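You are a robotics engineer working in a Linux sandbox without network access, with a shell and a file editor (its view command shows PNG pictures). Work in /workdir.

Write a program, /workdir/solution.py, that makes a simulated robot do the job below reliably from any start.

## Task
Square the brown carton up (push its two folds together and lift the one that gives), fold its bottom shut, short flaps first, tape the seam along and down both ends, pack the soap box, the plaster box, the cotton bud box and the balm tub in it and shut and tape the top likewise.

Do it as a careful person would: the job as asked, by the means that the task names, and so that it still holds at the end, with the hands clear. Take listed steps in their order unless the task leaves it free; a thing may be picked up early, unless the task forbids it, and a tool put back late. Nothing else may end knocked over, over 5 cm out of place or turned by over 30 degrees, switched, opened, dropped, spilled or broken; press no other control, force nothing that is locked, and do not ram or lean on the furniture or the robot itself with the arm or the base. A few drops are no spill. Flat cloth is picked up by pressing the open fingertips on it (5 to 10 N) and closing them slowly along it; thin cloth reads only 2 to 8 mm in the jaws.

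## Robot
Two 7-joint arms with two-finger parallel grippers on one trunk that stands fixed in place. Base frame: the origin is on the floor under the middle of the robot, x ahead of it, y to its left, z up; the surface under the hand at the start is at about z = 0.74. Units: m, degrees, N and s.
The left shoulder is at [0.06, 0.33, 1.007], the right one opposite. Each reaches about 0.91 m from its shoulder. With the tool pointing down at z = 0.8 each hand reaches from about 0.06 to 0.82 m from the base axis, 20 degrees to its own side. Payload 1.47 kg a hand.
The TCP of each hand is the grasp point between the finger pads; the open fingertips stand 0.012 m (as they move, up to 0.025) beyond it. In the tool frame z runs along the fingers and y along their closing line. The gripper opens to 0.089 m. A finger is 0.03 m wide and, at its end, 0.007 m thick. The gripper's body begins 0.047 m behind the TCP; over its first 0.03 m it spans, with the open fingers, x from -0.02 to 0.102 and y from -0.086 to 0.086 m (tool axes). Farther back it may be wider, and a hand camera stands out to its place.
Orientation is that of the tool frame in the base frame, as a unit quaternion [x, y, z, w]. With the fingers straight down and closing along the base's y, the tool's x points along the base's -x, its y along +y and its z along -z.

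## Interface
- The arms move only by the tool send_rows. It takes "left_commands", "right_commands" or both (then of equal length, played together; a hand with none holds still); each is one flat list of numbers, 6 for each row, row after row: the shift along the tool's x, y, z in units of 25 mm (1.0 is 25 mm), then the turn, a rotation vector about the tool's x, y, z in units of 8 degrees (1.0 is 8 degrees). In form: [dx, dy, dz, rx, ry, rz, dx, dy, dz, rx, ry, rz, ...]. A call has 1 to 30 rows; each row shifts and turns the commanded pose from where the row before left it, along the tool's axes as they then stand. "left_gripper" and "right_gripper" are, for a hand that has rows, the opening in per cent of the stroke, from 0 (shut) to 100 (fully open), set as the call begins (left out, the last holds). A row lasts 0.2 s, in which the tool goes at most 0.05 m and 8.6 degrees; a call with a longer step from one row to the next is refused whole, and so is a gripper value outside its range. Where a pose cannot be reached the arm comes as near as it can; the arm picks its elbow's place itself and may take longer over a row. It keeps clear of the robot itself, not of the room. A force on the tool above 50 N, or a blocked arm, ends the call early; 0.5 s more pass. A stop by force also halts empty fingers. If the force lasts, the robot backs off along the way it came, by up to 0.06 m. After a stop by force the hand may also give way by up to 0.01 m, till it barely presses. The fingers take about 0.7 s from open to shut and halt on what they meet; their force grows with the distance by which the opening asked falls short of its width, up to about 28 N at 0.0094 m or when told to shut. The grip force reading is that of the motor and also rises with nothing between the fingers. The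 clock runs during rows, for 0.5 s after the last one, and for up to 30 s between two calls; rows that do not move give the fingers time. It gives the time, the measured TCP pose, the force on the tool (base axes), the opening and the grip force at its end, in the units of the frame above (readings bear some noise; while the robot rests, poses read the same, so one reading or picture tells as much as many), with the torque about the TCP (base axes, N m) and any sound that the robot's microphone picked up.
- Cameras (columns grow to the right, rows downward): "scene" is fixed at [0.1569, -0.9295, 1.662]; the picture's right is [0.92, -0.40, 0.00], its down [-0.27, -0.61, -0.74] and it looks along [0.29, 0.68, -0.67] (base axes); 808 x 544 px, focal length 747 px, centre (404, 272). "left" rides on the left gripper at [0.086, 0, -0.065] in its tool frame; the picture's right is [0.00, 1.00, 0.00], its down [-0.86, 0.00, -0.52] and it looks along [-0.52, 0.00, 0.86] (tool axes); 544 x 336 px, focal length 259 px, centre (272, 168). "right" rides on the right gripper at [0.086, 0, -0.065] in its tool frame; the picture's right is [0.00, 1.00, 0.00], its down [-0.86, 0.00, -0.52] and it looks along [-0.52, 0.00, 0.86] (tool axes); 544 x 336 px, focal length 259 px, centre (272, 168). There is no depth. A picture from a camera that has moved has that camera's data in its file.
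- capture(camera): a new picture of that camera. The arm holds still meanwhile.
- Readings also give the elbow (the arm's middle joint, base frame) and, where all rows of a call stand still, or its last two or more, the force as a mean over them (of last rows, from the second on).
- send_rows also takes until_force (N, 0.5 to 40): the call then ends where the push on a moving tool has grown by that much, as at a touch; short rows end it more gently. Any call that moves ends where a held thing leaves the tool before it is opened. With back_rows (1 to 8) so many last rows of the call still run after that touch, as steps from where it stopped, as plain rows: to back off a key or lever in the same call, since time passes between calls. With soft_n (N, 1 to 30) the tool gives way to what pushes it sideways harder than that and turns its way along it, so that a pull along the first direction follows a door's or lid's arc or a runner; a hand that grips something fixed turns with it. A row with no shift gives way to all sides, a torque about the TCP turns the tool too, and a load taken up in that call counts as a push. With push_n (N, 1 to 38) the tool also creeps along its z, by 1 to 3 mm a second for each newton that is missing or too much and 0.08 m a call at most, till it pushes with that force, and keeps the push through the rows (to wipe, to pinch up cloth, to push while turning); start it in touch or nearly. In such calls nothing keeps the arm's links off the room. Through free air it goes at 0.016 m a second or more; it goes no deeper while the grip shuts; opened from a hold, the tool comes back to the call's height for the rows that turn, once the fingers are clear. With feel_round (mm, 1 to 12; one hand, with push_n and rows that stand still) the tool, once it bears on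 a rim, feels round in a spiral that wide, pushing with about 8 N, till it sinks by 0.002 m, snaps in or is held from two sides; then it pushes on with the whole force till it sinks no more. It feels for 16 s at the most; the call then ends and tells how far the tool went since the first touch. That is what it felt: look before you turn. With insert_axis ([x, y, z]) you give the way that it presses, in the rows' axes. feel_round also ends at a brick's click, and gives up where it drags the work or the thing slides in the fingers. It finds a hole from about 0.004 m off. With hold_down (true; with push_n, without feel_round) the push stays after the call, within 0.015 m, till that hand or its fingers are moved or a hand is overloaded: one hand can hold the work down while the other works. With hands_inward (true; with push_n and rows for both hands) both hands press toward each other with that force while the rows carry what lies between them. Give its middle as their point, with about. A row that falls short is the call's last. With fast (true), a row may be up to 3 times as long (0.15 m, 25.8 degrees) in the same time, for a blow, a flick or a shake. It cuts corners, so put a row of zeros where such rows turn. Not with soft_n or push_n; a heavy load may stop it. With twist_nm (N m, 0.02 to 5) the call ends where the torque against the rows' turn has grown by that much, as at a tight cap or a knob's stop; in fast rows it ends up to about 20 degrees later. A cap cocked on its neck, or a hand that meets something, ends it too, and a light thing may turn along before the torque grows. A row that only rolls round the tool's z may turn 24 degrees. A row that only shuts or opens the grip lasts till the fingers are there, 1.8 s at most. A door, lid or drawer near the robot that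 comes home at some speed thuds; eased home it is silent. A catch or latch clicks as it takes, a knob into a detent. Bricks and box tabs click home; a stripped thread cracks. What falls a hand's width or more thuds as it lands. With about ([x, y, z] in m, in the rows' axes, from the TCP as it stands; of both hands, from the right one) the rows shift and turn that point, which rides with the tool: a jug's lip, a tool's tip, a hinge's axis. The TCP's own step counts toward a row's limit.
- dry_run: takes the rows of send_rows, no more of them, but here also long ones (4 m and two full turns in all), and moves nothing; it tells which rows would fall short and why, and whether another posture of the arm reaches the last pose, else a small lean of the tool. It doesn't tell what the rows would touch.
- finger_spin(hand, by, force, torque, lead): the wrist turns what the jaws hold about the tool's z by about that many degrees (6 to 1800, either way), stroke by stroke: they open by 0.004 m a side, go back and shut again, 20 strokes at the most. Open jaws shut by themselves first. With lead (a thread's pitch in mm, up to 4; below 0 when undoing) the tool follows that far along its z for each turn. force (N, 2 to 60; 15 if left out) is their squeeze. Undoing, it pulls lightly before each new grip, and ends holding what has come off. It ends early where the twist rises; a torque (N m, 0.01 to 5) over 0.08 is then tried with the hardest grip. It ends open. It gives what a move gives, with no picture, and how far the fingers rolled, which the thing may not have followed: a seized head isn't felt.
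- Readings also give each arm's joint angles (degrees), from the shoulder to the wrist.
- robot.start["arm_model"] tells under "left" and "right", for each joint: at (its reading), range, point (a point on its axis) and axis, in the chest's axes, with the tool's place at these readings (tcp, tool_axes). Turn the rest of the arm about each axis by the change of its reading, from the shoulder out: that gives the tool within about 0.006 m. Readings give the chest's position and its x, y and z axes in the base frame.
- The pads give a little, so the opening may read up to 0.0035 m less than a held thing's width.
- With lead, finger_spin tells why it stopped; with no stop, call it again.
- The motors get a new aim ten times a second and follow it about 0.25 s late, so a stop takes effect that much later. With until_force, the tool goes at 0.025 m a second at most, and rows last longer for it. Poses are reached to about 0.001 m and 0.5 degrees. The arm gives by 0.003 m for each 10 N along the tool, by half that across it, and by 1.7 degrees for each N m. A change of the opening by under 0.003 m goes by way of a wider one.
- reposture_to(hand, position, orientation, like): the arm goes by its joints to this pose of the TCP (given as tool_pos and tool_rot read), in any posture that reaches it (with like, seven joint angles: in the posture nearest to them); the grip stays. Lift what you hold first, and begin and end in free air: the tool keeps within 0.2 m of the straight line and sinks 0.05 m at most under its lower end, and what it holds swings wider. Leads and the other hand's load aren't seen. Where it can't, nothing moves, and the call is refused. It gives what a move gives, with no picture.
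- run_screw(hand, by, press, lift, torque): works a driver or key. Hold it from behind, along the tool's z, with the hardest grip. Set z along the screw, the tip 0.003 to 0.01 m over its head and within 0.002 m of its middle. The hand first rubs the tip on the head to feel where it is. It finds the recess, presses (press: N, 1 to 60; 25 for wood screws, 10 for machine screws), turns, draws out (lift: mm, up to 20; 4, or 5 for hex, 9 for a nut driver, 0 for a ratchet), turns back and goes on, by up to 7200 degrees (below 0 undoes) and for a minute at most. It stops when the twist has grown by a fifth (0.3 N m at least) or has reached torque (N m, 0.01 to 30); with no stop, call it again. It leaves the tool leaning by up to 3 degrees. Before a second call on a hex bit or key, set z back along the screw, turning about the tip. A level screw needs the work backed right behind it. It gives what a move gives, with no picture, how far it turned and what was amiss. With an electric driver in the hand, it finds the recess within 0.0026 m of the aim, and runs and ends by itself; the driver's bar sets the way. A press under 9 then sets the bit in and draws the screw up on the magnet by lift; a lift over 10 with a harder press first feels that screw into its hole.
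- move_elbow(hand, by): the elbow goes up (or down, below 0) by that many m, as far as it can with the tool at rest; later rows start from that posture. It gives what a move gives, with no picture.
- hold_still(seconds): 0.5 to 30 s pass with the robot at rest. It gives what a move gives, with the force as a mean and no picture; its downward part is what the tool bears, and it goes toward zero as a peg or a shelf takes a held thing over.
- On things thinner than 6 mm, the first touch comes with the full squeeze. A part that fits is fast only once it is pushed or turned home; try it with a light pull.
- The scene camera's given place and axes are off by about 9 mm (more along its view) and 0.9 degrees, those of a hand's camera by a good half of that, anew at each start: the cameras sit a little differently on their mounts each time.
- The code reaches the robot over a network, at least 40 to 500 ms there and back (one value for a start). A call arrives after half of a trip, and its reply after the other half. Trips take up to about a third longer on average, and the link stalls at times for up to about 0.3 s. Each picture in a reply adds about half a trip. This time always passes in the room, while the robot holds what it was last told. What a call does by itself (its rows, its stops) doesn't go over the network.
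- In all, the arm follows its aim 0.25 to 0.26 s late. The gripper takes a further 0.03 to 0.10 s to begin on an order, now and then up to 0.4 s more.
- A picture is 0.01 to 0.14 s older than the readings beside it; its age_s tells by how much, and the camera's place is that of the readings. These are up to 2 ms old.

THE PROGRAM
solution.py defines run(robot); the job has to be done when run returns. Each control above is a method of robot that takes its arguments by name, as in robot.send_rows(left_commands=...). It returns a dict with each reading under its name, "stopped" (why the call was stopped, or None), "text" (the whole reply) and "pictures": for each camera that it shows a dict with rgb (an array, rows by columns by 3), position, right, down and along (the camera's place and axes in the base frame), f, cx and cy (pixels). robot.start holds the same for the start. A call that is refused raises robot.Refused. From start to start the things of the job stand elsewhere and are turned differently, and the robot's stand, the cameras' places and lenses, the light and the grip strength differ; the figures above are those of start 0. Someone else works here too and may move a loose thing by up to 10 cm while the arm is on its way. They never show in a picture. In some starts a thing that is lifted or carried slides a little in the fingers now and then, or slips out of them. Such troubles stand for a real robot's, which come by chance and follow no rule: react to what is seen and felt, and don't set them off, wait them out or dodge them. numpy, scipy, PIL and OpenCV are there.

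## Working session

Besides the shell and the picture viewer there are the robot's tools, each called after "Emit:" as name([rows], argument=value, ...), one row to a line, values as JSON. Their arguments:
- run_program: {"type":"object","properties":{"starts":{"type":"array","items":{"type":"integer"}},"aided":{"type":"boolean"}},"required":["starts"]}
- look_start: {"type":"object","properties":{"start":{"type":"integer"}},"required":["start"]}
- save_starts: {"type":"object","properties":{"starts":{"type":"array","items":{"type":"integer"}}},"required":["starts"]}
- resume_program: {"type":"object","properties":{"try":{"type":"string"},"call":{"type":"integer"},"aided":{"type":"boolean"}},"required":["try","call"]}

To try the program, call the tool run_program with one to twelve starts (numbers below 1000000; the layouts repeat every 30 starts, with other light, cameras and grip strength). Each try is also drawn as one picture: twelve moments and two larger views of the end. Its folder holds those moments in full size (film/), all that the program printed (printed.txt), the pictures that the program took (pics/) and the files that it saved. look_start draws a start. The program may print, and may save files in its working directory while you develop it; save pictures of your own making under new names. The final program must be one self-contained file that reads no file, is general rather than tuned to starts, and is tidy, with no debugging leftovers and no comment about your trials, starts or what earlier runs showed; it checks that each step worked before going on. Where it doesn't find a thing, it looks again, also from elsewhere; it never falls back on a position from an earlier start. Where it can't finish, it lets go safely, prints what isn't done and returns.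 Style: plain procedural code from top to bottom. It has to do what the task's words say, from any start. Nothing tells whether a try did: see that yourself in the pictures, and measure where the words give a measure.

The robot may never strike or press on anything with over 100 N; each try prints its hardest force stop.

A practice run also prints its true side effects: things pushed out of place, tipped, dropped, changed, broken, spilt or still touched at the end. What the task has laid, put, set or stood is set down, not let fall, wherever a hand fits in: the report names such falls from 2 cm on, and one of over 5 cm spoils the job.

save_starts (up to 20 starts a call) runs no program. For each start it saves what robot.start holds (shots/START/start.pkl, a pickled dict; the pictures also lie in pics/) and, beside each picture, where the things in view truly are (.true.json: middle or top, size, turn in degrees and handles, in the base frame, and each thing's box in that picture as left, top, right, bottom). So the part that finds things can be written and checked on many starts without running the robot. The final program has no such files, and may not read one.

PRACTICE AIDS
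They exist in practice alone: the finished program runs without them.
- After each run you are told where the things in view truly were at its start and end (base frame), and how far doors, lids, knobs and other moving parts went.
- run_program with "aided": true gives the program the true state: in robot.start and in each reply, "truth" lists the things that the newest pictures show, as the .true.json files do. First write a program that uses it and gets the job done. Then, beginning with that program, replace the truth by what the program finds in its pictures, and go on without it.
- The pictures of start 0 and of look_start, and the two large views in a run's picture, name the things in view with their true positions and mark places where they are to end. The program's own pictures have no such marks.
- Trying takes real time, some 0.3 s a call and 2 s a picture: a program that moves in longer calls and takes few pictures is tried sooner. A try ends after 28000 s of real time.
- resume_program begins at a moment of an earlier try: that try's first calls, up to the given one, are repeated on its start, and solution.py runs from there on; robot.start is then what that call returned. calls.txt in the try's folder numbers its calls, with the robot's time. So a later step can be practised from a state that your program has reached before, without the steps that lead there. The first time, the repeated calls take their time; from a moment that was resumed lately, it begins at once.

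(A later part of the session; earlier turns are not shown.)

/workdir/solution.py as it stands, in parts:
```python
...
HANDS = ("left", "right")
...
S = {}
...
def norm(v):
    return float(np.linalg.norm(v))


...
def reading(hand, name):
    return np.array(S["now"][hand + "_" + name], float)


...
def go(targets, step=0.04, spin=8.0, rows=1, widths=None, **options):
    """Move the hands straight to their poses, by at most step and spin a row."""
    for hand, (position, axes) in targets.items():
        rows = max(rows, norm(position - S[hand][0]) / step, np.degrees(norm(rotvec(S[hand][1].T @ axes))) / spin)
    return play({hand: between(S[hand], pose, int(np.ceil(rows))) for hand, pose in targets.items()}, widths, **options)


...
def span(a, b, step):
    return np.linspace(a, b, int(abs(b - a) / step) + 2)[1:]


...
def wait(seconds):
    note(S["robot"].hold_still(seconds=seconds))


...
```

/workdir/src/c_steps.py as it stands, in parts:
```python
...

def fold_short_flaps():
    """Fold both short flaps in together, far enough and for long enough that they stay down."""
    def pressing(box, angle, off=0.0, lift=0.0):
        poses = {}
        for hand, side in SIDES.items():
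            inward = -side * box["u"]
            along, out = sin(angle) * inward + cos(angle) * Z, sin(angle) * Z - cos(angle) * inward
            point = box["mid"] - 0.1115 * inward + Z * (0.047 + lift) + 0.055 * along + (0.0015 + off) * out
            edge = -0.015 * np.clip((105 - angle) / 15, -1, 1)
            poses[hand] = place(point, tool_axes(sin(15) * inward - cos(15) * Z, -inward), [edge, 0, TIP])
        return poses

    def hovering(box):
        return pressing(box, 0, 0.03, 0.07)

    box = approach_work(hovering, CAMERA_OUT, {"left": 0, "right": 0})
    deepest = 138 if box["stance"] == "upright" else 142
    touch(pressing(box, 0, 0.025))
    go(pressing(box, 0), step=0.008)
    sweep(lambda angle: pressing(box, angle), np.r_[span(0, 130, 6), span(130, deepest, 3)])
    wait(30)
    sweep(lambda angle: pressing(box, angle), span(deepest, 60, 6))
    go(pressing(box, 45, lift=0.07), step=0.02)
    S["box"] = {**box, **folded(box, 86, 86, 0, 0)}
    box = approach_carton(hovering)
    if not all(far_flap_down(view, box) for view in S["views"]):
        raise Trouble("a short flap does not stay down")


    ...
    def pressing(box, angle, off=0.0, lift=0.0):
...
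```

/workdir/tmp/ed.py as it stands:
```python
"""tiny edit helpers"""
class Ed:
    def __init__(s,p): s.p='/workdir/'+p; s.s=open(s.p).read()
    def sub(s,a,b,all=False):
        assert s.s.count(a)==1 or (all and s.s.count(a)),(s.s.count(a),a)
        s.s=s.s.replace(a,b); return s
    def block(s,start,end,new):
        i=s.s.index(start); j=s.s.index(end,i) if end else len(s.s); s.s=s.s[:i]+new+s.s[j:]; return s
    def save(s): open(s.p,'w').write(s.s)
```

View /workdir/tmp/c1.png

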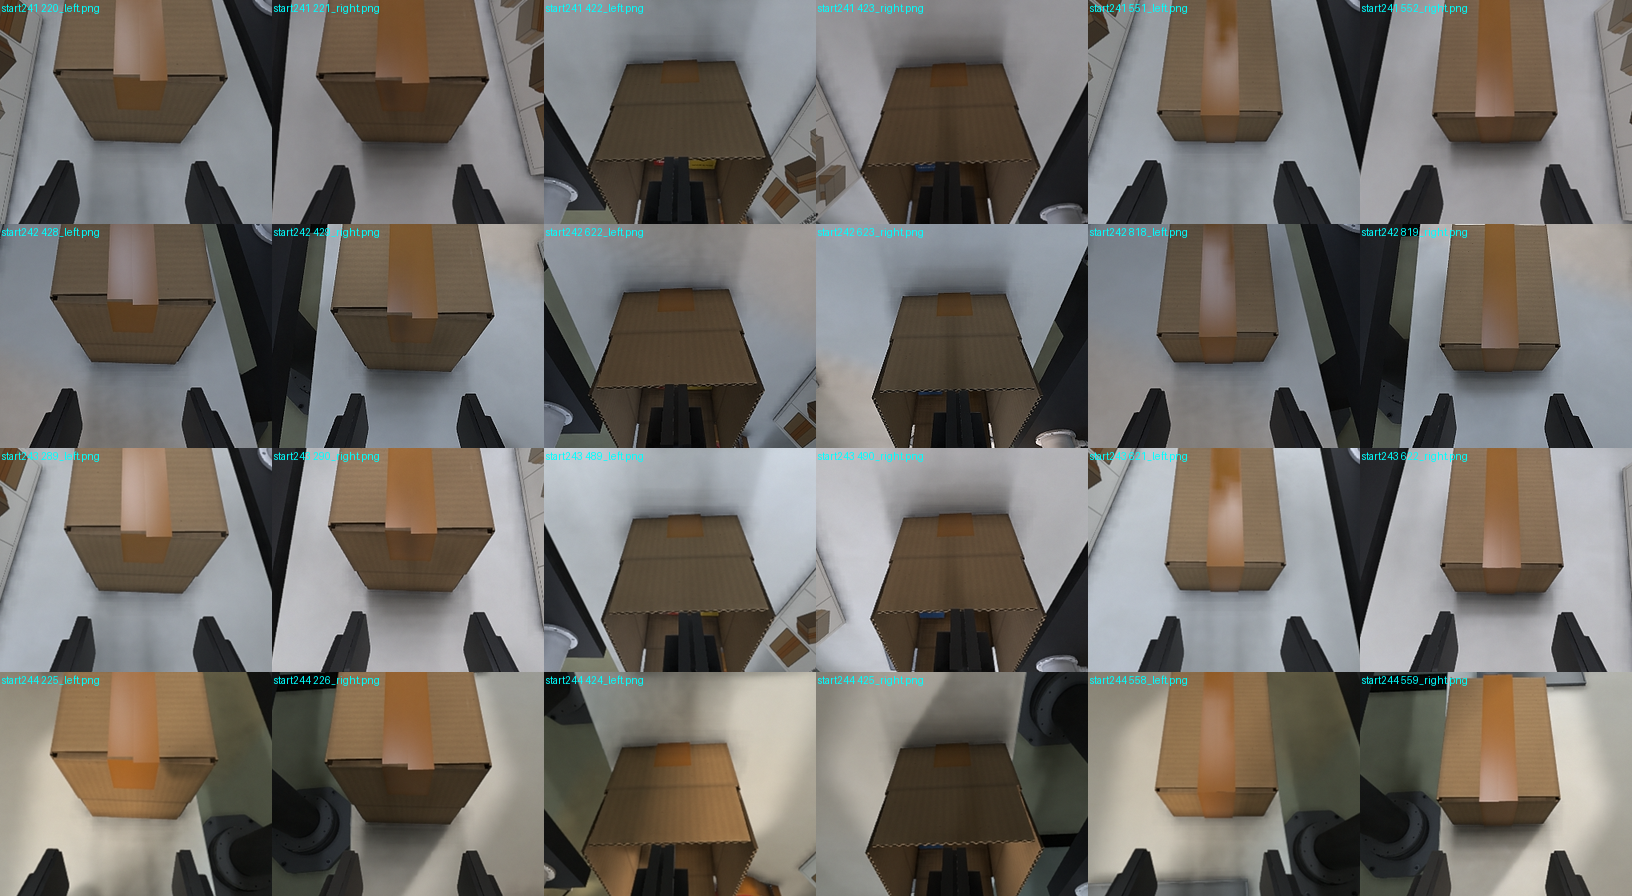

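View /workdir/tmp/c2.png

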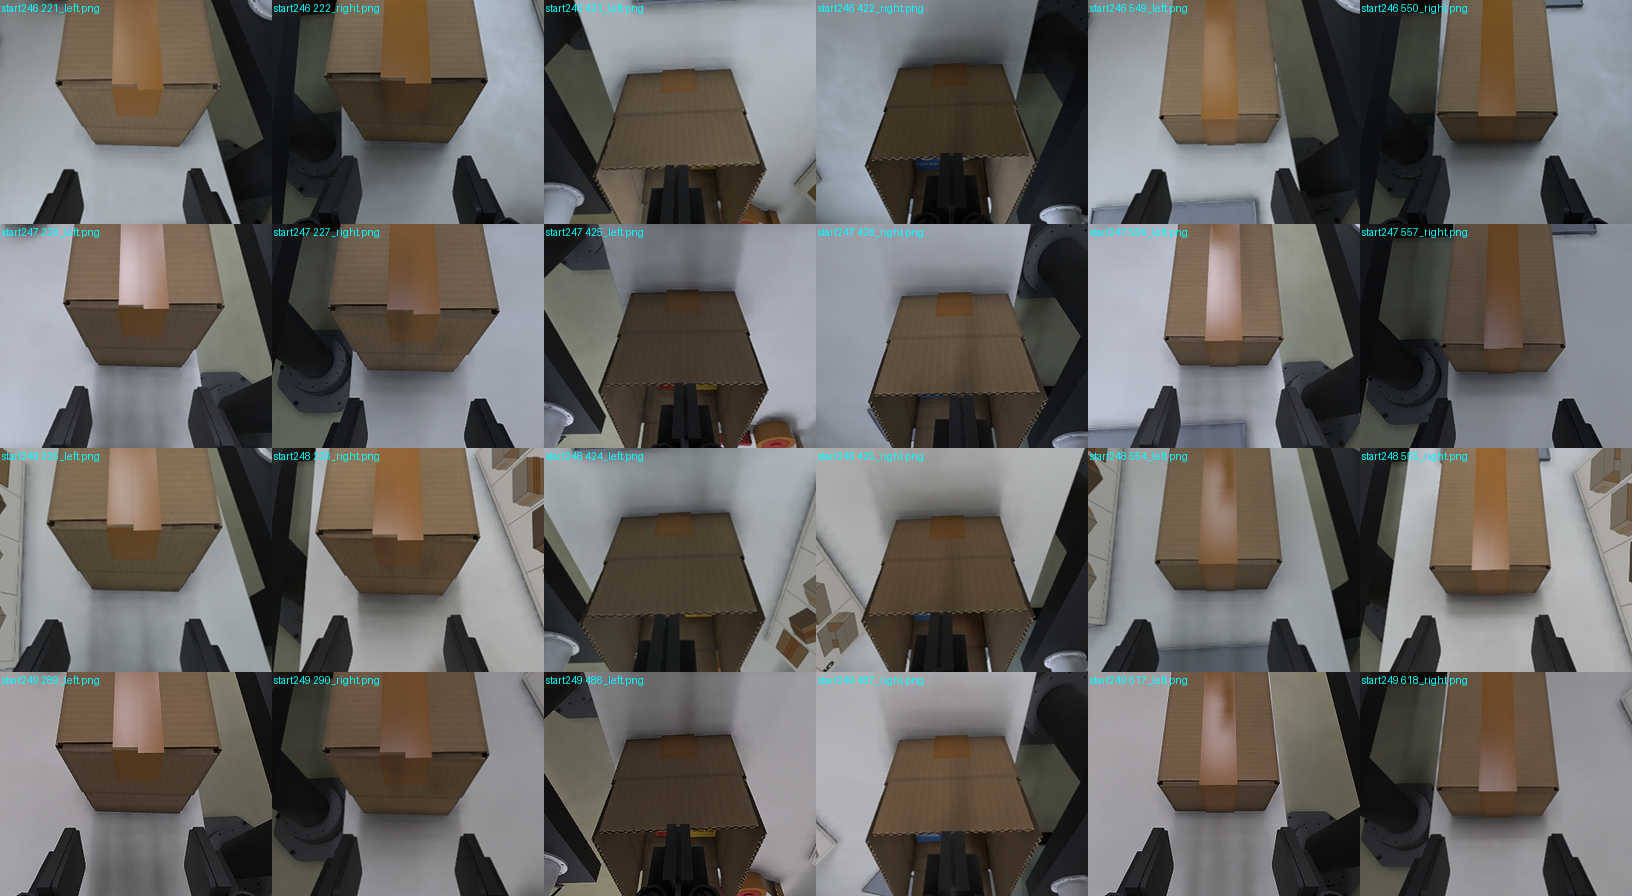

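View /workdir/tmp/c3.png

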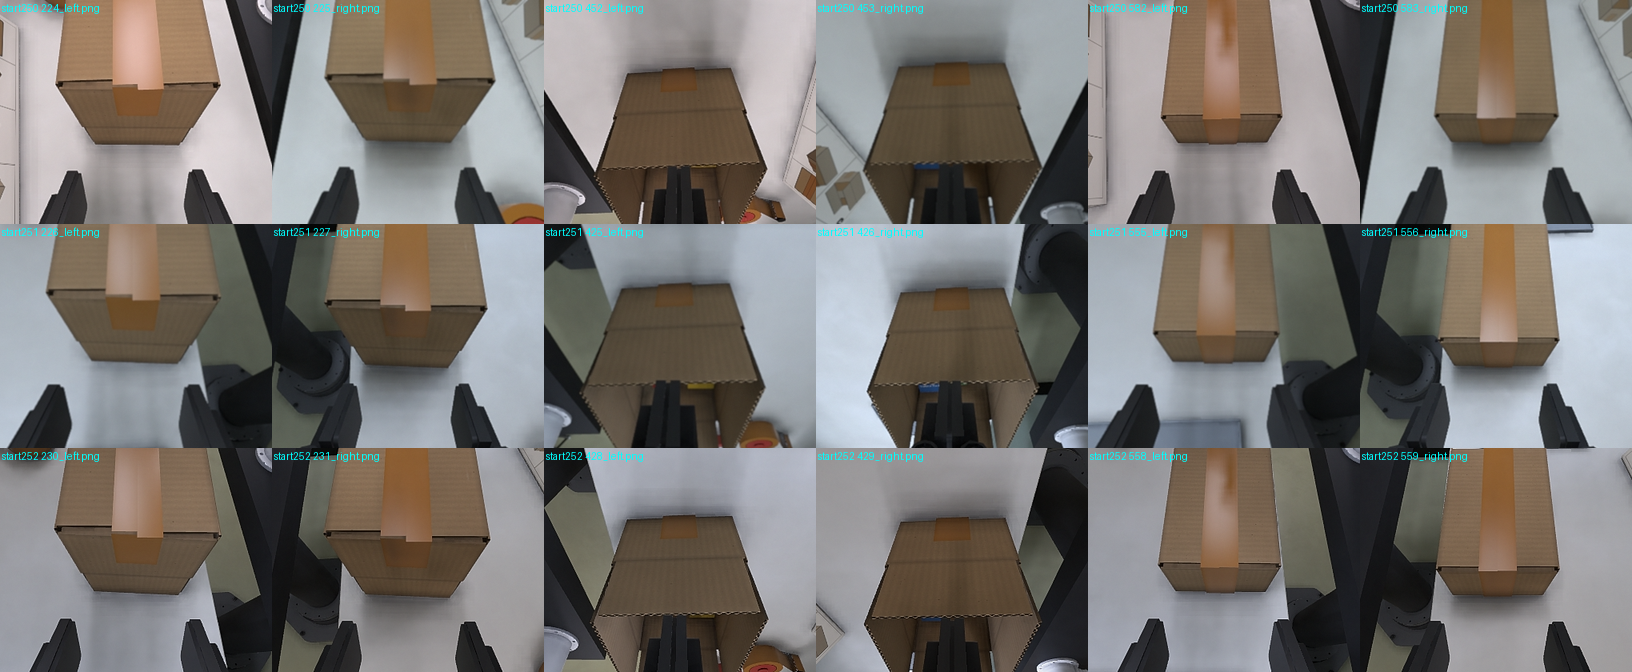

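View /workdir/tmp/c4.png

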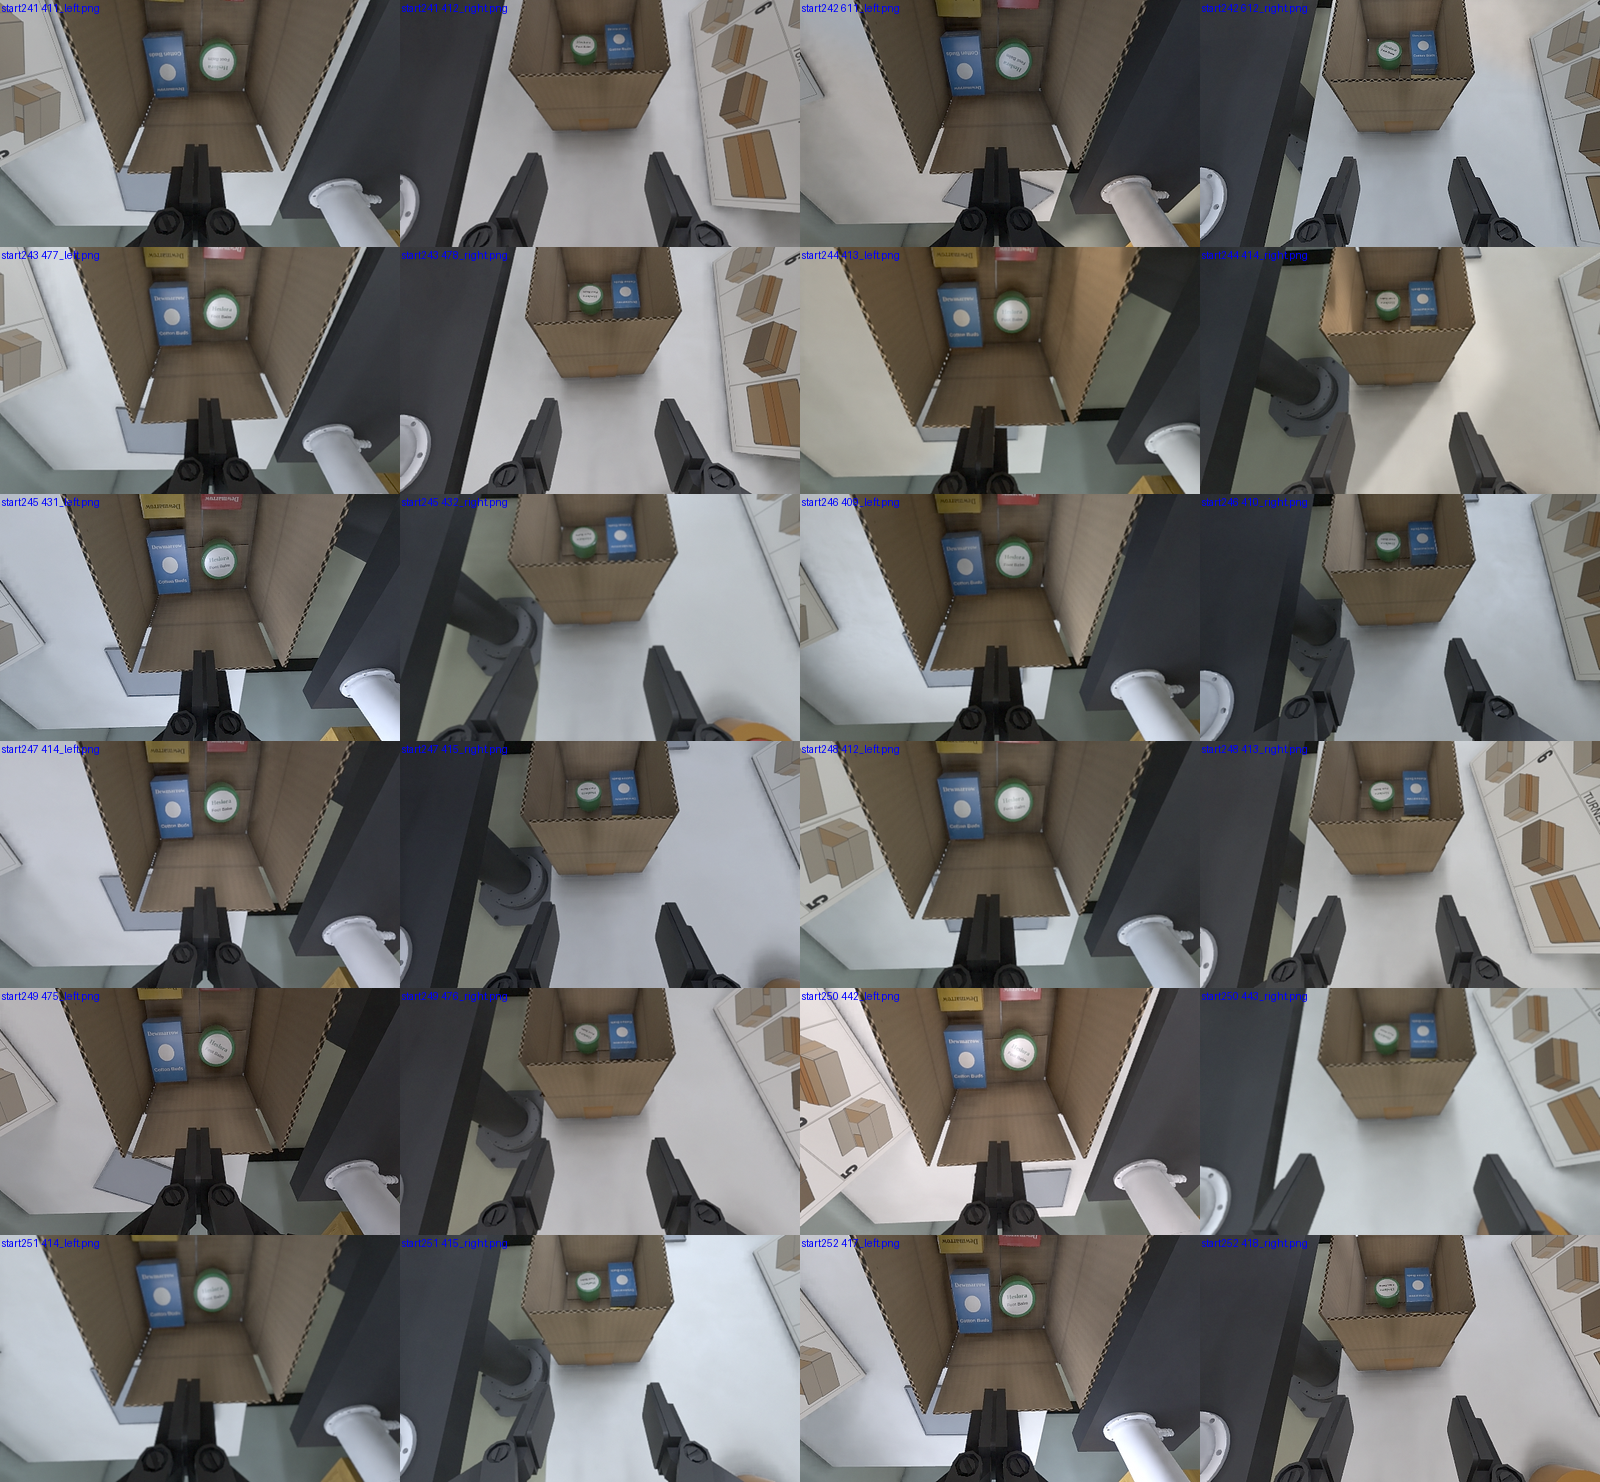

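```bash
cd /workdir; cat dev/proxy2.py; sed -n 195,240p src/a_base.py; grep -h -c "jam" runs/07[6-8]*/printed.txt runs/082*/printed.txt | tr '\n' ' '; grep -l "jam" runs/*/printed.txt
```

```text
# ---- practice-only wrapper: records and logs replies, replays them when resuming ----
import pickle as _pk, builtins as _bi, traceback as _tb, sys as _sys
_LOG=open('log.txt','w'); _TR={}
def dbg(*a): _bi.print(*a,file=_LOG); _LOG.flush()
def _f(p,k=1): return ','.join('%.0f'%(x*k) for x in p)
_NAMES=['%s wall'%n for n in ('left','right','front','back')]+['%s %s flap'%(n,e) for e in ('bottom','top') for n in ('left','right','front','back')]
def _better(b,T):
    if not b: return b
    for e in ('bottom','top'): b[e]=[T.get('brown carton %s %s flap'%(n,e),{}).get('now',0) for n in ('left','right','front','back')]
    idx=[];P=[]
    for k,n in enumerate(_NAMES):
        t=T.get('brown carton'+('' if n=='front wall' else ' '+n))
        if t: idx.append(k); P.append(t['centre'])
    if len(idx)<3: return b
    def mk(p): u=turn(Z,p[3])@Y; return dict(b,mid=p[:3],u=u,v=np.cross(u,Z))
    p=np.array([*b['mid'],-np.degrees(np.arctan2(b['u'][0],b['u'][1]))]); f=lambda p:(np.array([x.mean(0) for x in carton_shape(mk(p))])[idx]-P).ravel()
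    r=f(p); J=np.column_stack([f(p+d)-r for d in np.eye(4)*1e-3])*1e3
    return mk(p-np.linalg.lstsq(J,r,rcond=None)[0])
def _truth(T):
    o=[]; D={t['name']:t for t in T}
    try:
        b=_better(true_box(D),D)
        if b: o.append('B[%s] y%.0f W%.0f %s s%s l%s'%(_f(b['mid'],1000),np.degrees(np.arctan2(b['v'][1],b['v'][0])),b['angle'],b['stance'][:2],_f(b['short']),_f(b['long'])))
    except NameError: pass
    return ' '.join(o),D
class _Proxy:
    def __init__(s,robot,src,n):
        s.r=robot; s.Refused=robot.Refused; s.n=n; s.i=0; s.f=open('rec.pkl','wb'); s.old=[]
        if src:
            with open(src,'rb') as f:
                try:
                    while True: s.old.append(_pk.load(f))
                except EOFError: pass
            s.start=s.old.pop(0)
        else: s.start=robot.start
        _pk.dump(s.start,s.f); s.warned=0; s.last={}
    def __getattr__(s,name):
        def call(**kw):
            if _STOP and s.i>_N+(380 if _RDROP else 170): raise _End()
            s.i+=1; globals()['CALL']=s.i; name_=name
            fr=[(f.name,f.lineno) for f in _tb.extract_stack()[:-1] if 'solution' in f.filename]
            fr=[f for f in fr if f[0] not in ('run','go','play','sweep','shift','photo','g','<listcomp>','<lambda>','attempt')]
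            if s.i<=s.n:
                nm,k,rep=s.old[s.i-1][:3]
                same=nm==name and k.keys()==kw.keys() and all((np.shape(k[a])==np.shape(kw[a]) and np.allclose(k[a],kw[a],atol=0.06 if a!='like' else 3)) if not isinstance(k[a],str) else k[a]==kw[a] for a in k)
                if not same and s.warned<3: s.warned+=1; _bi.print('REPLAY MISMATCH at call',s.i,nm,name)
                kw=k; name_=nm
            else:
                try: rep=getattr(s.r,name)(**kw)
                except s.Refused as e: rep=('refused',str(e))
            keep={k:S[k] for k in ('box','held','work','mount','home') if k in S}
            _pk.dump((name_,kw,rep,fr,keep),s.f); s.f.flush()
            where='>'.join(f[0] for f in fr[-2:])+':%d'%(fr[-1][1] if fr else 0)
            if isinstance(rep,tuple): dbg('#%d'%s.i,where,'REFUSED',rep[1]); raise s.Refused(rep[1])
            tr,D=_truth(rep.get('truth',[])); _TR.update(D); line='#%d %s'%(s.i,where)
            if name_=='capture': line+=' PIC '+kw['camera']
            else:
                line+=' t%.0f'%rep['time_s']
                for h in HANDS:
                    F=rep[h+'_contact_force']
                    if h+'_commands' in kw or kw.get('hand')==h or norm(F)>2.5: line+=' %s[%s] F[%s] w%.0f'%(h[0].upper(),_f(rep[h+'_tool_pos'],1000),_f(F),1000*rep[h+'_width'])
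                if name_=='reposture_to': line+=' q'+_f(rep[kw['hand']+'_joint angles'])
            if tr!=s.last.get('B'): line+=' '+tr; s.last['B']=tr
            for n,t in D.items():
                if n in GOODS or n=='red tape gun':
                    x='%s[%s] y%.0f t%.0f'%(n.split()[-2][:3],_f(t['centre'],1000),t['yaw'],t['tilt']); o=s.last.get(n)
                    if o is None or (norm(np.array(t['centre'])-o)>.0025 and (name_=='capture' or n in GOODS or 'roll' not in where)): line+=' '+x; s.last[n]=np.array(t['centre'])
            if 'heard' in rep['text']: line+=' <%s>'%rep['text'].split('heard:')[-1].split('\n')[0].strip()
            if rep['stopped']: line+=' STOP '+rep['stopped'][11:70]
            if 'out of reach' in rep['text']: line+=' SHORT '+[l for l in rep['text'].split('\n') if 'out of reach' in l][0][:200]
            dbg(line)
            return rep
        return call
_rs=roller_state
def roller_state(box,lean):
    st=_rs(box,lean); dbg('      b%.0f s%.0f h%.0f v%.0f f%.1f a%.0f'%(lean,st['s']*1e3,st['height']*1e3,st['aside']*1e3,norm(st['force']),st['angle'])); return st
def _box(b): return 'B[%s] y%.0f W%.0f %s f%s'%(_f(b['mid'],1000),np.degrees(np.arctan2(b['v'][1],b['v'][0])),b['angle'],b['stance'][:2],_f(b[upper_end(b)]))
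def _pose(g): return '[%s] y%.0f up%s'%(_f(g[0],1000),np.degrees(np.arctan2(g[1][1,0],g[1][0,0])),_f(g[1][2],10))
def _wrap(name,show):
    f=globals()[name]
    def g(*a,**k):
        r=f(*a,**k); dbg('   =%s'%name[:6],show(r,*a) if r is not None or name=='see_held_gun' else None,'q%s'%S.get('q')); return r
    globals()[name]=g
_wrap('carton_in',lambda r,*a:_box(r)); _wrap('gun_in',lambda r,*a:_pose(r)); _wrap('good_in',lambda r,*a:_pose(r))
_wrap('calibrate',lambda r,*a:_box(r)+' '+' '.join(_f(m[:3],1000)+'/'+_f(m[3:],10) for m in S['mount'].values()))
_wrap('see_held_gun',lambda r:str(r)+' roller %s tau %.0f grip %s'%(_f(S['held'][0]+S['held'][1]@ROLLER,1000),np.degrees(np.arctan2(S['held'][1][2,0],S['held'][1][0,0])),_f(S['held'][1].T@([0,0,.0245]-S['held'][0]),1000)))
_wrap('taped',lambda r,*a:r)
_play=play
_RS={}
def play(paths,widths=None,**o):
    global _DROP
    if _RDROP and 'done' not in _RS:
        fr=[f.name for f in _tb.extract_stack()]
        if _RDROP[0] in fr and S['holding']:
            if 'k' not in _RS:
                rng=np.random.default_rng(int(S['robot'].start['pictures']['scene']['rgb'].sum())+len(str(_RDROP))); _RS.update(k=rng.choice(_RDROP[1]),f=rng.uniform(.1,.9),n=0); dbg('   RDROP',_RS)
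            if _RS['n']==_RS['k']: _DROP=(CALL+1,max(1,int(_RS['f']*len(next(iter(paths.values())))))); _RS['done']=1
            _RS['n']+=1
    if _DROP and globals().get('CALL',0)+1==_DROP[0]:
        h=_DROP[2] if len(_DROP)>2 else list(S['holding'])[0]; k=_DROP[1]; w=reading(h,'width')
        _play({a:p[:k] for a,p in paths.items()})
        p=(paths[h][k:]+paths[h][-1:]*8)[:2]; p+=[shifted(p[-1],Z*.02*min(i,3)) for i in range(1,8)]
        try: note(S['robot'].send_rows(**{h+'_commands':commands(S[h],p),h+'_gripper':float(min(100,(w+(.05 if w<.03 else .012))/.00089))}))
        finally: S[h]=measured(h)
        return _play({h:[S[h]]*5},{h:0})
    return _play(paths,widths,**o)
def print(*a): _bi.print('#%s'%globals().get('CALL'),*a); dbg('   !!',*a)
class _End(Exception): pass
if _STOP:
    _sf=globals()[_STOP]
    def _stop(*a,**k):
        r=_sf(*a,**k)
        if globals().get('CALL',0)>_N+2: raise _End()
        return r
    globals()[_STOP]=_stop
_run=run
def run(robot):
    try: _run(_Proxy(robot,_SRC,_N))
    except _End: _bi.print('stopped early')
    except Exception: _bi.print(_tb.format_exc()[-700:]); dbg(_tb.format_exc()[-300:])
    _bi.print('calls',globals().get('CALL'))
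def note(reply):
    S["now"] = reply
    for line in re.findall(r"heard:(.*)", reply["text"]):
        S["heard"] += re.findall(r"[a-z]+", line)


def play(paths, widths=None, **options):
    """Run the hands along their lists of poses. Returns False where a touch ended the move."""
    count = len(next(iter(paths.values())))
    while count:
        call = dict(options)
        before = {hand: measured(hand) for hand in HANDS}
        for hand, path in paths.items():
            call[hand + "_commands"] = commands(S[hand], path[:30])
            S[hand] = path[:30][-1]
            if widths and hand in widths:
                call[hand + "_gripper"] = float(np.clip(100 * widths[hand] / STROKE, 0, 100))
        note(S["robot"].send_rows(**call))
        stopped, short = S["now"]["stopped"], "out of reach" in S["now"]["text"]
        if stopped or short:
            for hand in HANDS:
                if hand in paths:
                    S[hand] = measured(hand)
                elif stopped and "measured one" in stopped:
                    # A stop also takes the push off a hand that stands still.
                    note(S["robot"].send_rows(**{hand + "_commands": commands(before[hand], between(before[hand], S[hand], 2))}))
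        for hand, (least, _) in list(S["holding"].items()):
            if reading(hand, "width") < least:
                del S["holding"][hand]
                raise Trouble("a thing slipped out of the %s hand" % hand)
        if short:
            raise Trouble("a pose is out of reach")
        if stopped and "as was asked" in stopped:
            return False
        if stopped and "left the tool" not in stopped:
            raise Trouble("the arm met something")
        if stopped:
            # Fingers that merely lift off a surface stop the call too: go on from where the hands are.
            row = int(re.search(r"row (\d+)", stopped).group(1)) - 1
            paths = {hand: between(S[hand], path[min(row, count - 1)], 3) + path[row + 1:] for hand, path in paths.items()}
        else:
            paths = {hand: path[30:] for hand, path in paths.items()}
        count = len(next(iter(paths.values())))
    return True


0 0 0 0 0 0 0 0 0 0 0 0 0 0 0 0 0 0 0 0 0 0 0 0 0 0 0 0 0 0 0 0 0 0 0 0 0 0 0 0 9 0 0 0 0 0 0 0 runs/069_start183/printed.txt
runs/082_start245/printed.txt
```

```bash
cd /workdir; sed -n 412,428p runs/082_start245/calls.txt; for d in runs/082_start24[1468]; do grep -n hold_still $d/calls.txt | tail -1; done; sed -n '/^def true_box/,/^def see_carton/p' src/b_truth.py; grep -n -E "^(HALF|FLAP|GOODS|CARTON_FLOOR|TIP|MIDDLE)" -A1 src/*.py | head -30
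```

```text
412 799.5 s reposture_to
413 801.1 s reposture_to
414 803.2 s send_rows
415 803.3 s capture
416 803.4 s capture
417 810.3 s send_rows
418 811.5 s send_rows
419 814.6 s send_rows
420 815.9 s send_rows
421 818.0 s send_rows
422 819.0 s send_rows
423 820.4 s send_rows
424 822.1 s reposture_to
425 824.2 s send_rows
426 824.2 s capture
427 826.5 s reposture_to
428 828.4 s send_rows
421:421 844.1 s hold_still
421:421 934.5 s hold_still
417:417 982.6 s hold_still
423:423 819.5 s hold_still
def true_box(T):
    out=[]; A=np.array
    for n in ('back','right','left'):
        t=T.get('brown carton %s wall'%n)
        if not t: continue
        ax=unit(t['axis']); d=A(t['centre'])-t['pivot']; d=unit(d-ax*(d@ax)); W=180-t['now'] if n=='back' else t['now']
        if n=='back': u=d; w=turn(ax,W)@-u; c=A(t['centre'])-0.0765*w
        else:
            w=d if n=='right' else -d; u=-turn(ax,-W)@w; c=A(t['centre'])+(0.1115*u if n=='right' else -0.1115*u)
        out.append((c,u,w,-ax))
    if not out: return None
    c,u,w,a=np.mean(out,0); u=unit(u*[1,1,0]); u*=np.sign(u[1])
    st='lying' if abs(a[2])<.5 else 'upright' if a[2]>0 else 'bottom up'
    e='top' if st=='upright' else 'bottom'; f=lambda n:T.get('brown carton %s %s flap'%(n,e),{}).get('now',np.nan)
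    return dict(mid=c,u=u,v=np.cross(u,Z),angle=W,stance=st,short=(f('left'),f('right')),long=(f('front'),f('back')))
def see_carton(hands):
src/a_base.py:22:TIP = 0.0243
src/a_base.py-23-WRIST = 0.27
--
src/a_base.py:30:HALF_L, HALF_W, HALF_H, FLAP = 0.113, 0.0785, 0.0525, 0.075
src/a_base.py-31-STANCES = {"lying": 0, "bottom up": 90, "upright": -90}
src/a_base.py:32:MIDDLE = {"lying": 0.0785, "bottom up": 0.126, "upright": 0.0525}
src/a_base.py-33-
--
src/a_base.py:43:GOODS = {"soap box": (0.052, 0.082, 0.030), "plaster box": (0.050, 0.075, 0.026),
src/a_base.py-44-         "cotton bud box": (0.050, 0.085, 0.034), "balm tub": (0.052, 0.052, 0.033)}
```

```bash
cd /workdir; grep hold_still runs/082_start245/calls.txt; sed -n 392,412p runs/082_start245/calls.txt; echo; sed -n 419,445p runs/082_start246/calls.txt | tr '\n' ';'; grep -B3 -A12 "jam" runs/069_start183/log.txt | cut -c1-250 | head -60; ls runs/082_start245/pics | tr '\n' ' ' | tail -c 900
```

```text
46 94.2 s hold_still
91 210.0 s hold_still
128 276.6 s hold_still
404 787.8 s hold_still
497 984.9 s hold_still
556 1127.3 s hold_still
591 1219.9 s hold_still
627 1315.1 s hold_still
663 1411.7 s hold_still
722 1553.0 s hold_still
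392 734.4 s reposture_to
393 736.1 s reposture_to
394 738.1 s reposture_to
395 739.9 s reposture_to
396 741.7 s reposture_to
397 743.5 s reposture_to
398 744.9 s send_rows
399 744.9 s capture
400 745.0 s capture
401 750.3 s send_rows
402 751.6 s send_rows
403 757.2 s send_rows
404 787.8 s hold_still
405 791.1 s send_rows
406 792.9 s send_rows
407 794.3 s send_rows
408 794.4 s capture
409 794.5 s capture
410 796.6 s send_rows
411 797.8 s reposture_to
412 799.5 s reposture_to

419 987.2 s send_rows;420 989.9 s send_rows;421 991.9 s send_rows;422 993.7 s send_rows;423 995.3 s send_rows;424 995.8 s capture;425 998.4 s send_rows;426 1000.9 s send_rows;427 1002.6 s send_rows;428 1004.4 s send_rows;429 1006.1 s send_rows;430 1007.8 s send_rows;431 1009.5 s send_rows;432 1011.2 s send_rows;433 1012.9 s send_rows;434 1015.0 s send_rows;435 1017.1 s send_rows;436 1019.3 s send_rows;437 1021.4 s send_rows;438 1023.3 s send_rows;439 1025.0 s send_rows;440 1026.8 s send_rows;441 1028.5 s send_rows;442 1030.2 s send_rows;443 1031.9 s send_rows;444 1033.8 s send_rows;445 1035.8 s send_rows;#421 fold_long_flaps>touch:318 t818 L[280,-124,935] F[-1,2,0] w0 R[504,-180,934] F[-0,0,0] w0
#422 shut_and_tape>fold_long_flaps:879 t820 L[302,-126,934] F[0,0,1] w0 R[484,-177,935] F[2,-1,0] w0 B[402,-81,792] y-4 W88 up s82,84 l1,0
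#423 shut_and_tape>fold_long_flaps:880 t822 L[334,-129,927] F[-3,3,3] w0 R[451,-180,932] F[5,-1,1] w0 B[396,-83,792] y-6 W89 up s83,86 l18,30 soa[440,-139,762] y-6 t0 pla[367,-138,760] y-8 t0 bud[446,-37,764] y176 t0 bal[377,-35,764] y168 t0 STOP row
   !! Trouble: the long flaps jam on the short ones
#424 let_go:1289 t824 R[442,-196,962] F[-1,0,-0] w0 B[415,-88,792] y-5 W89 up s82,84 l5,19 soa[459,-144,762] y-6 t0 pla[386,-144,760] y-7 t0 bud[463,-42,764] y177 t0 bal[394,-41,764] y169 t0
#425 let_go:1289 t825 L[312,-114,947] F[0,0,1] w0 B[415,-88,792] y-5 W89 up s82,84 l5,12
#426 let_go>rise:302 t826 L[314,-115,999] F[-0,0,-0] w0
#427 let_go>rise:302 t828 L[312,-113,1059] F[1,0,1] w0 R[444,-193,1060] F[-0,-1,-1] w0
#428 look_down>swing:278 t829 L[363,118,1090] F[1,-1,0] w0 q47,-40,-0,140,-26,60,56
#429 look_down>grip:262 t831 L[363,118,1090] F[1,-0,-0] w89
#430 find_carton>look_down:659 PIC left
#431 look_down>swing:278 t833 R[363,-283,1090] F[0,-1,0] w0 q15,-61,-1,152,-10,58,17
#432 look_down>grip:262 t835 R[362,-283,1090] F[-0,0,-0] w89
#433 find_carton>look_down:659 PIC right
   =carton B[415,-88,792] y-5 W90 up f86,86,5,12 q340
#434 approach_carton>swing:278 t841 L[430,74,1000] F[0,-0,0] w89 q28,-10,1,124,16,60,106
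png 638_left.json 638_left.png 639_right.json 639_right.png 648_left.json 648_left.png 649_right.json 649_right.png 655_left.json 655_left.png 656_right.json 656_right.png 666_left.json 666_left.png 670_right.json 670_right.png 675_left.json 675_left.png 676_right.json 676_right.png 685_left.json 685_left.png 686_right.json 686_right.png 692_left.json 692_left.png 693_right.json 693_right.png 704_left.json 704_left.png 708_right.json 708_right.png 713_left.json 713_left.png 714_right.json 714_right.png 722_left.json 722_left.png 723_right.json 723_right.png 730_left.json 730_left.png 731_right.json 731_right.png 741_left.json 741_left.png 745_right.json 745_right.png 752_left.json 752_left.png 753_right.json 753_right.png 761_left.json 761_left.png 762_right.json 762_right.png 774_left.json 774_left.png 775_right.json 775_right.png 783_left.json 783_left.png 784_right.json 784_right.png 
```

```bash
cd /workdir; for d in runs/069_start18[1-9] runs/069_start19*; do grep -A2 "fold_short_flaps>wait" $d/log.txt | grep -E "wait" | cut -c1-140; grep -E "fold_long_flaps>touch" $d/log.txt | grep -o "W[0-9]* up s.*l[-0-9,]*" | head -1; done; grep -n "def reading" -A12 src/a_base.py; grep -n "contact_force" src/*.py | head -5
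```

```text
#71 fold_short_flaps>wait:266 t200 L[403,-67,898] F[0,-2,1] w0 R[408,-204,898] F[0,3,1] w0 B[406,-136,866] y-1 W87 bo s142,142 l-1,-1
#382 fold_short_flaps>wait:266 t844 L[409,-20,827] F[0,-2,1] w0 B[408,-85,792] y-2 W88 up s137,138 lnan,-1
#75 fold_short_flaps>wait:266 t196 B[408,-135,866] y-0 W90 bo s142,141 l0,0
#502 fold_short_flaps>wait:266 t1063 L[405,-14,827] F[-1,-2,2] w0 R[404,-144,828] F[-0,2,2] w0 B[405,-80,792] y0 W88 up s139,136 lnan,-1
#77 fold_short_flaps>wait:266 t194 R[405,-205,898] F[-0,1,2] w0 B[405,-136,866] y-1 W88 bo s143,143 l0,0
#408 fold_short_flaps>wait:266 t796 L[405,-18,828] F[-0,-3,1] w0 B[402,-81,792] y-4 W87 up s135,139 l-1,-1
#443 fold_short_flaps>wait:266 t888 R[409,-154,828] F[-1,2,1] w0
#78 fold_short_flaps>wait:266 t218 B[485,-135,866] y-0 W90 bo s142,141 l0,0
#389 fold_short_flaps>wait:266 t892 R[479,-148,827] F[0,2,1] w0 B[481,-83,792] y-1 W88 up s138,137 l-1,-1
#76 fold_short_flaps>wait:266 t192 B[488,-134,866] y-0 W89 bo s142,143 l0,0
#386 fold_short_flaps>wait:266 t777 R[490,-151,827] F[0,3,1] w0 B[491,-86,792] y-1 W87 up s138,137 l-1,-1
#75 fold_short_flaps>wait:266 t213 B[406,-134,866] y-0 W88 bo s141,142 l0,0
#404 fold_short_flaps>wait:266 t918 L[409,-19,827] F[0,-2,2] w0 R[408,-149,828] F[2,3,1] w0 B[408,-84,792] y-0 W88 up s137,137 l-1,-1
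#75 fold_short_flaps>wait:266 t223 R[439,-204,898] F[1,2,2] w0 B[437,-136,866] y-1 W87 bo s142,142 l-1,-1
#466 fold_short_flaps>wait:266 t1091 L[438,-23,827] F[-1,-2,0] w0 B[436,-87,792] y-2 W87 up s137,137 l-1,nan
#75 fold_short_flaps>wait:266 t193 R[407,-205,898] F[0,3,1] w0 B[406,-137,866] y-0 W89 bo s143,142 l0,0
#72 fold_short_flaps>wait:266 t208 R[435,-206,897] F[-1,3,0] w0 B[437,-137,866] y-0 W90 bo s141,143 l0,0
#385 fold_short_flaps>wait:266 t871 L[440,-17,827] F[-1,-3,0] w0 B[439,-82,792] y-1 W87 up s136,138 lnan,-1
#72 fold_short_flaps>wait:266 t187
#431 fold_short_flaps>wait:266 t840 L[406,-19,827] F[1,-2,2] w0 R[400,-150,827] F[1,2,1] w0 B[403,-86,792] y-2 W88 up s138,136 l-1,-1
#77 fold_short_flaps>wait:266 t207 L[436,-68,898] F[1,-3,0] w0
#388 fold_short_flaps>wait:266 t838 B[442,-82,792] y-0 W87 up s136,138 l-1,-1
174:def reading(hand, name):
175-    return np.array(S["now"][hand + "_" + name], float)
176-
177-
178-def measured(hand):
179-    return reading(hand, "tool_pos"), Rotation.from_quat(reading(hand, "tool_rot")).as_matrix()
180-
181-
182-def between(a, b, count):
183-    spin = rotvec(a[1].T @ b[1])
184-    return [(a[0] + (b[0] - a[0]) * k, a[1] @ Rotation.from_rotvec(spin * k).as_matrix())
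185-            for k in np.linspace(0, 1, count + 1)[1:]]
186-
src/c_steps.py:53:    return min(side * reading(hand, "contact_force") @ u for hand, side in SIDES.items()) > least
src/c_steps.py:257:    (position, axes), force = measured("left"), reading("left", "contact_force")
src/c_steps.py:369:    force = unit(arm) * ((reading("right", "contact_force") - weight) @ unit(arm)) + np.cross(moment, arm) / (arm @ arm)
```

```bash
cd /workdir; cat > tmp/e1.py <<'EOF'
import sys; sys.path.insert(0,'/workdir/tmp')
from ed import Ed
Ed('src/c_steps.py').sub('''def fold_short_flaps():
    """Fold both short flaps in together, far enough and for long enough that they stay down."""''','''def fold_short_flaps(further=0):
    """Fold both short flaps in together, far enough and for long enough that they stay down.

    They then go on by up to further degrees, each until it rests on something."""''').sub('''span(130, deepest, 3)])
    wait(30)
''','''span(130, deepest, 3)])
    angles = dict.fromkeys(HANDS, deepest)
    for _ in range(further // 2):
        angles = {hand: angle + 2 * (norm(reading(hand, "contact_force")) < 7) for hand, angle in angles.items()}
        go({hand: pressing(box, angle)[hand] for hand, angle in angles.items()})
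    wait(30)
''').sub('''< 25:
        fold_short_flaps()''','''< 25:
        fold_short_flaps(10 if S["stance"] == "upright" else 4)''').save()
EOF
python tmp/e1.py; diff old/src_082/c_steps.py src/c_steps.py; STOP="'check_hold'" python dev/preset.py 082_start245 'preset("upright", 90., None, 11, 13)'; grep -n "^_DROP\|^_SRC" solution.py; sed -i "s/_STOP and s.i>_N+(380 if _RDROP else 170)/_STOP and s.i>_N+130/" solution.py; grep -n "def find_carton" -A22 src/d_mend.py
```

```text
176,177c176,179
< def fold_short_flaps():
<     """Fold both short flaps in together, far enough and for long enough that they stay down."""
---
> def fold_short_flaps(further=0):
>     """Fold both short flaps in together, far enough and for long enough that they stay down.
> 
>     They then go on by up to further degrees, each until it rests on something."""
195a198,201
>     angles = dict.fromkeys(HANDS, deepest)
>     for _ in range(further // 2):
>         angles = {hand: angle + 2 * (norm(reading(hand, "contact_force")) < 7) for hand, angle in angles.items()}
>         go({hand: pressing(box, angle)[hand] for hand, angle in angles.items()})
478c484
<         fold_short_flaps()
---
>         fold_short_flaps(10 if S["stance"] == "upright" else 4)
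27:def find_carton():
28-    """Look for the carton from above, in any stance and with its flaps at any fold that a broken-off step may leave."""
29-    box = S["box"]
30-    others = [{"angle": angle} for angle in (2.0, 35.0, 65.0, 90.0) if box["stance"] == "lying"]
31-    others += [{"stance": stance} for stance in STANCES if box["angle"] > 70]
32-    others += [folded(box, short, short, long, long) for short, long in ((0, 0), (85, 0), (85, 50), (90, 90))]
33-    # The hand that is farther over on the other's side makes way first.
34-    hands = sorted(HANDS, key=lambda hand: SIDES[hand] * S[hand][0][1])
35-    for ahead, reach in ((0, 0.09), (0.1, 0.18), (-0.08, 0.18)):
36-        views = [look_down(hand, box["mid"][0] + ahead, box["mid"][1] + 0.2 * SIDES[hand]) for hand in hands]
37-        found = carton_in(views, [nudge_box({**box, **other}, np.zeros(8)) for other in [{}] + others], 45, reach)
38-        if found:
39-            S["box"] = found
40-            return
41-    raise Trouble("the carton is not to be seen")
42-
43-
44-def find_leaflet(hand):
45-    """Narrow the room that is kept free for the leaflet down to where it is seen to stand."""
46-    leaflet = leaflet_in(look_down(hand, S["back"][0] + 0.09, S["back"][1], lean=-15))
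47-    if leaflet:
48-        S["leaflet"] = board(leaflet, 0.215)
49-
Traceback (most recent call last):
  File "/workdir/dev/preset.py", line 10, in <module>
    box=G['carton_in'](V[:1],[{**flat,"mid":s} for s in G['blobs'](V[0],G['coloured'](V[0],'card'),.747)],42,.03); S['box']=box=G['calibrate'](V,box); x,y=G['front_wall'](box)[:2]
                                                                                                                                ~~~~~~~~~~~~~~^^^^^^^
  File "sol", line 576, in calibrate
  File "sol", line 514, in fit
  File "sol", line 573, in nudge
  File "sol", line 411, in nudge_box
TypeError: 'NoneType' object is not subscriptable
```

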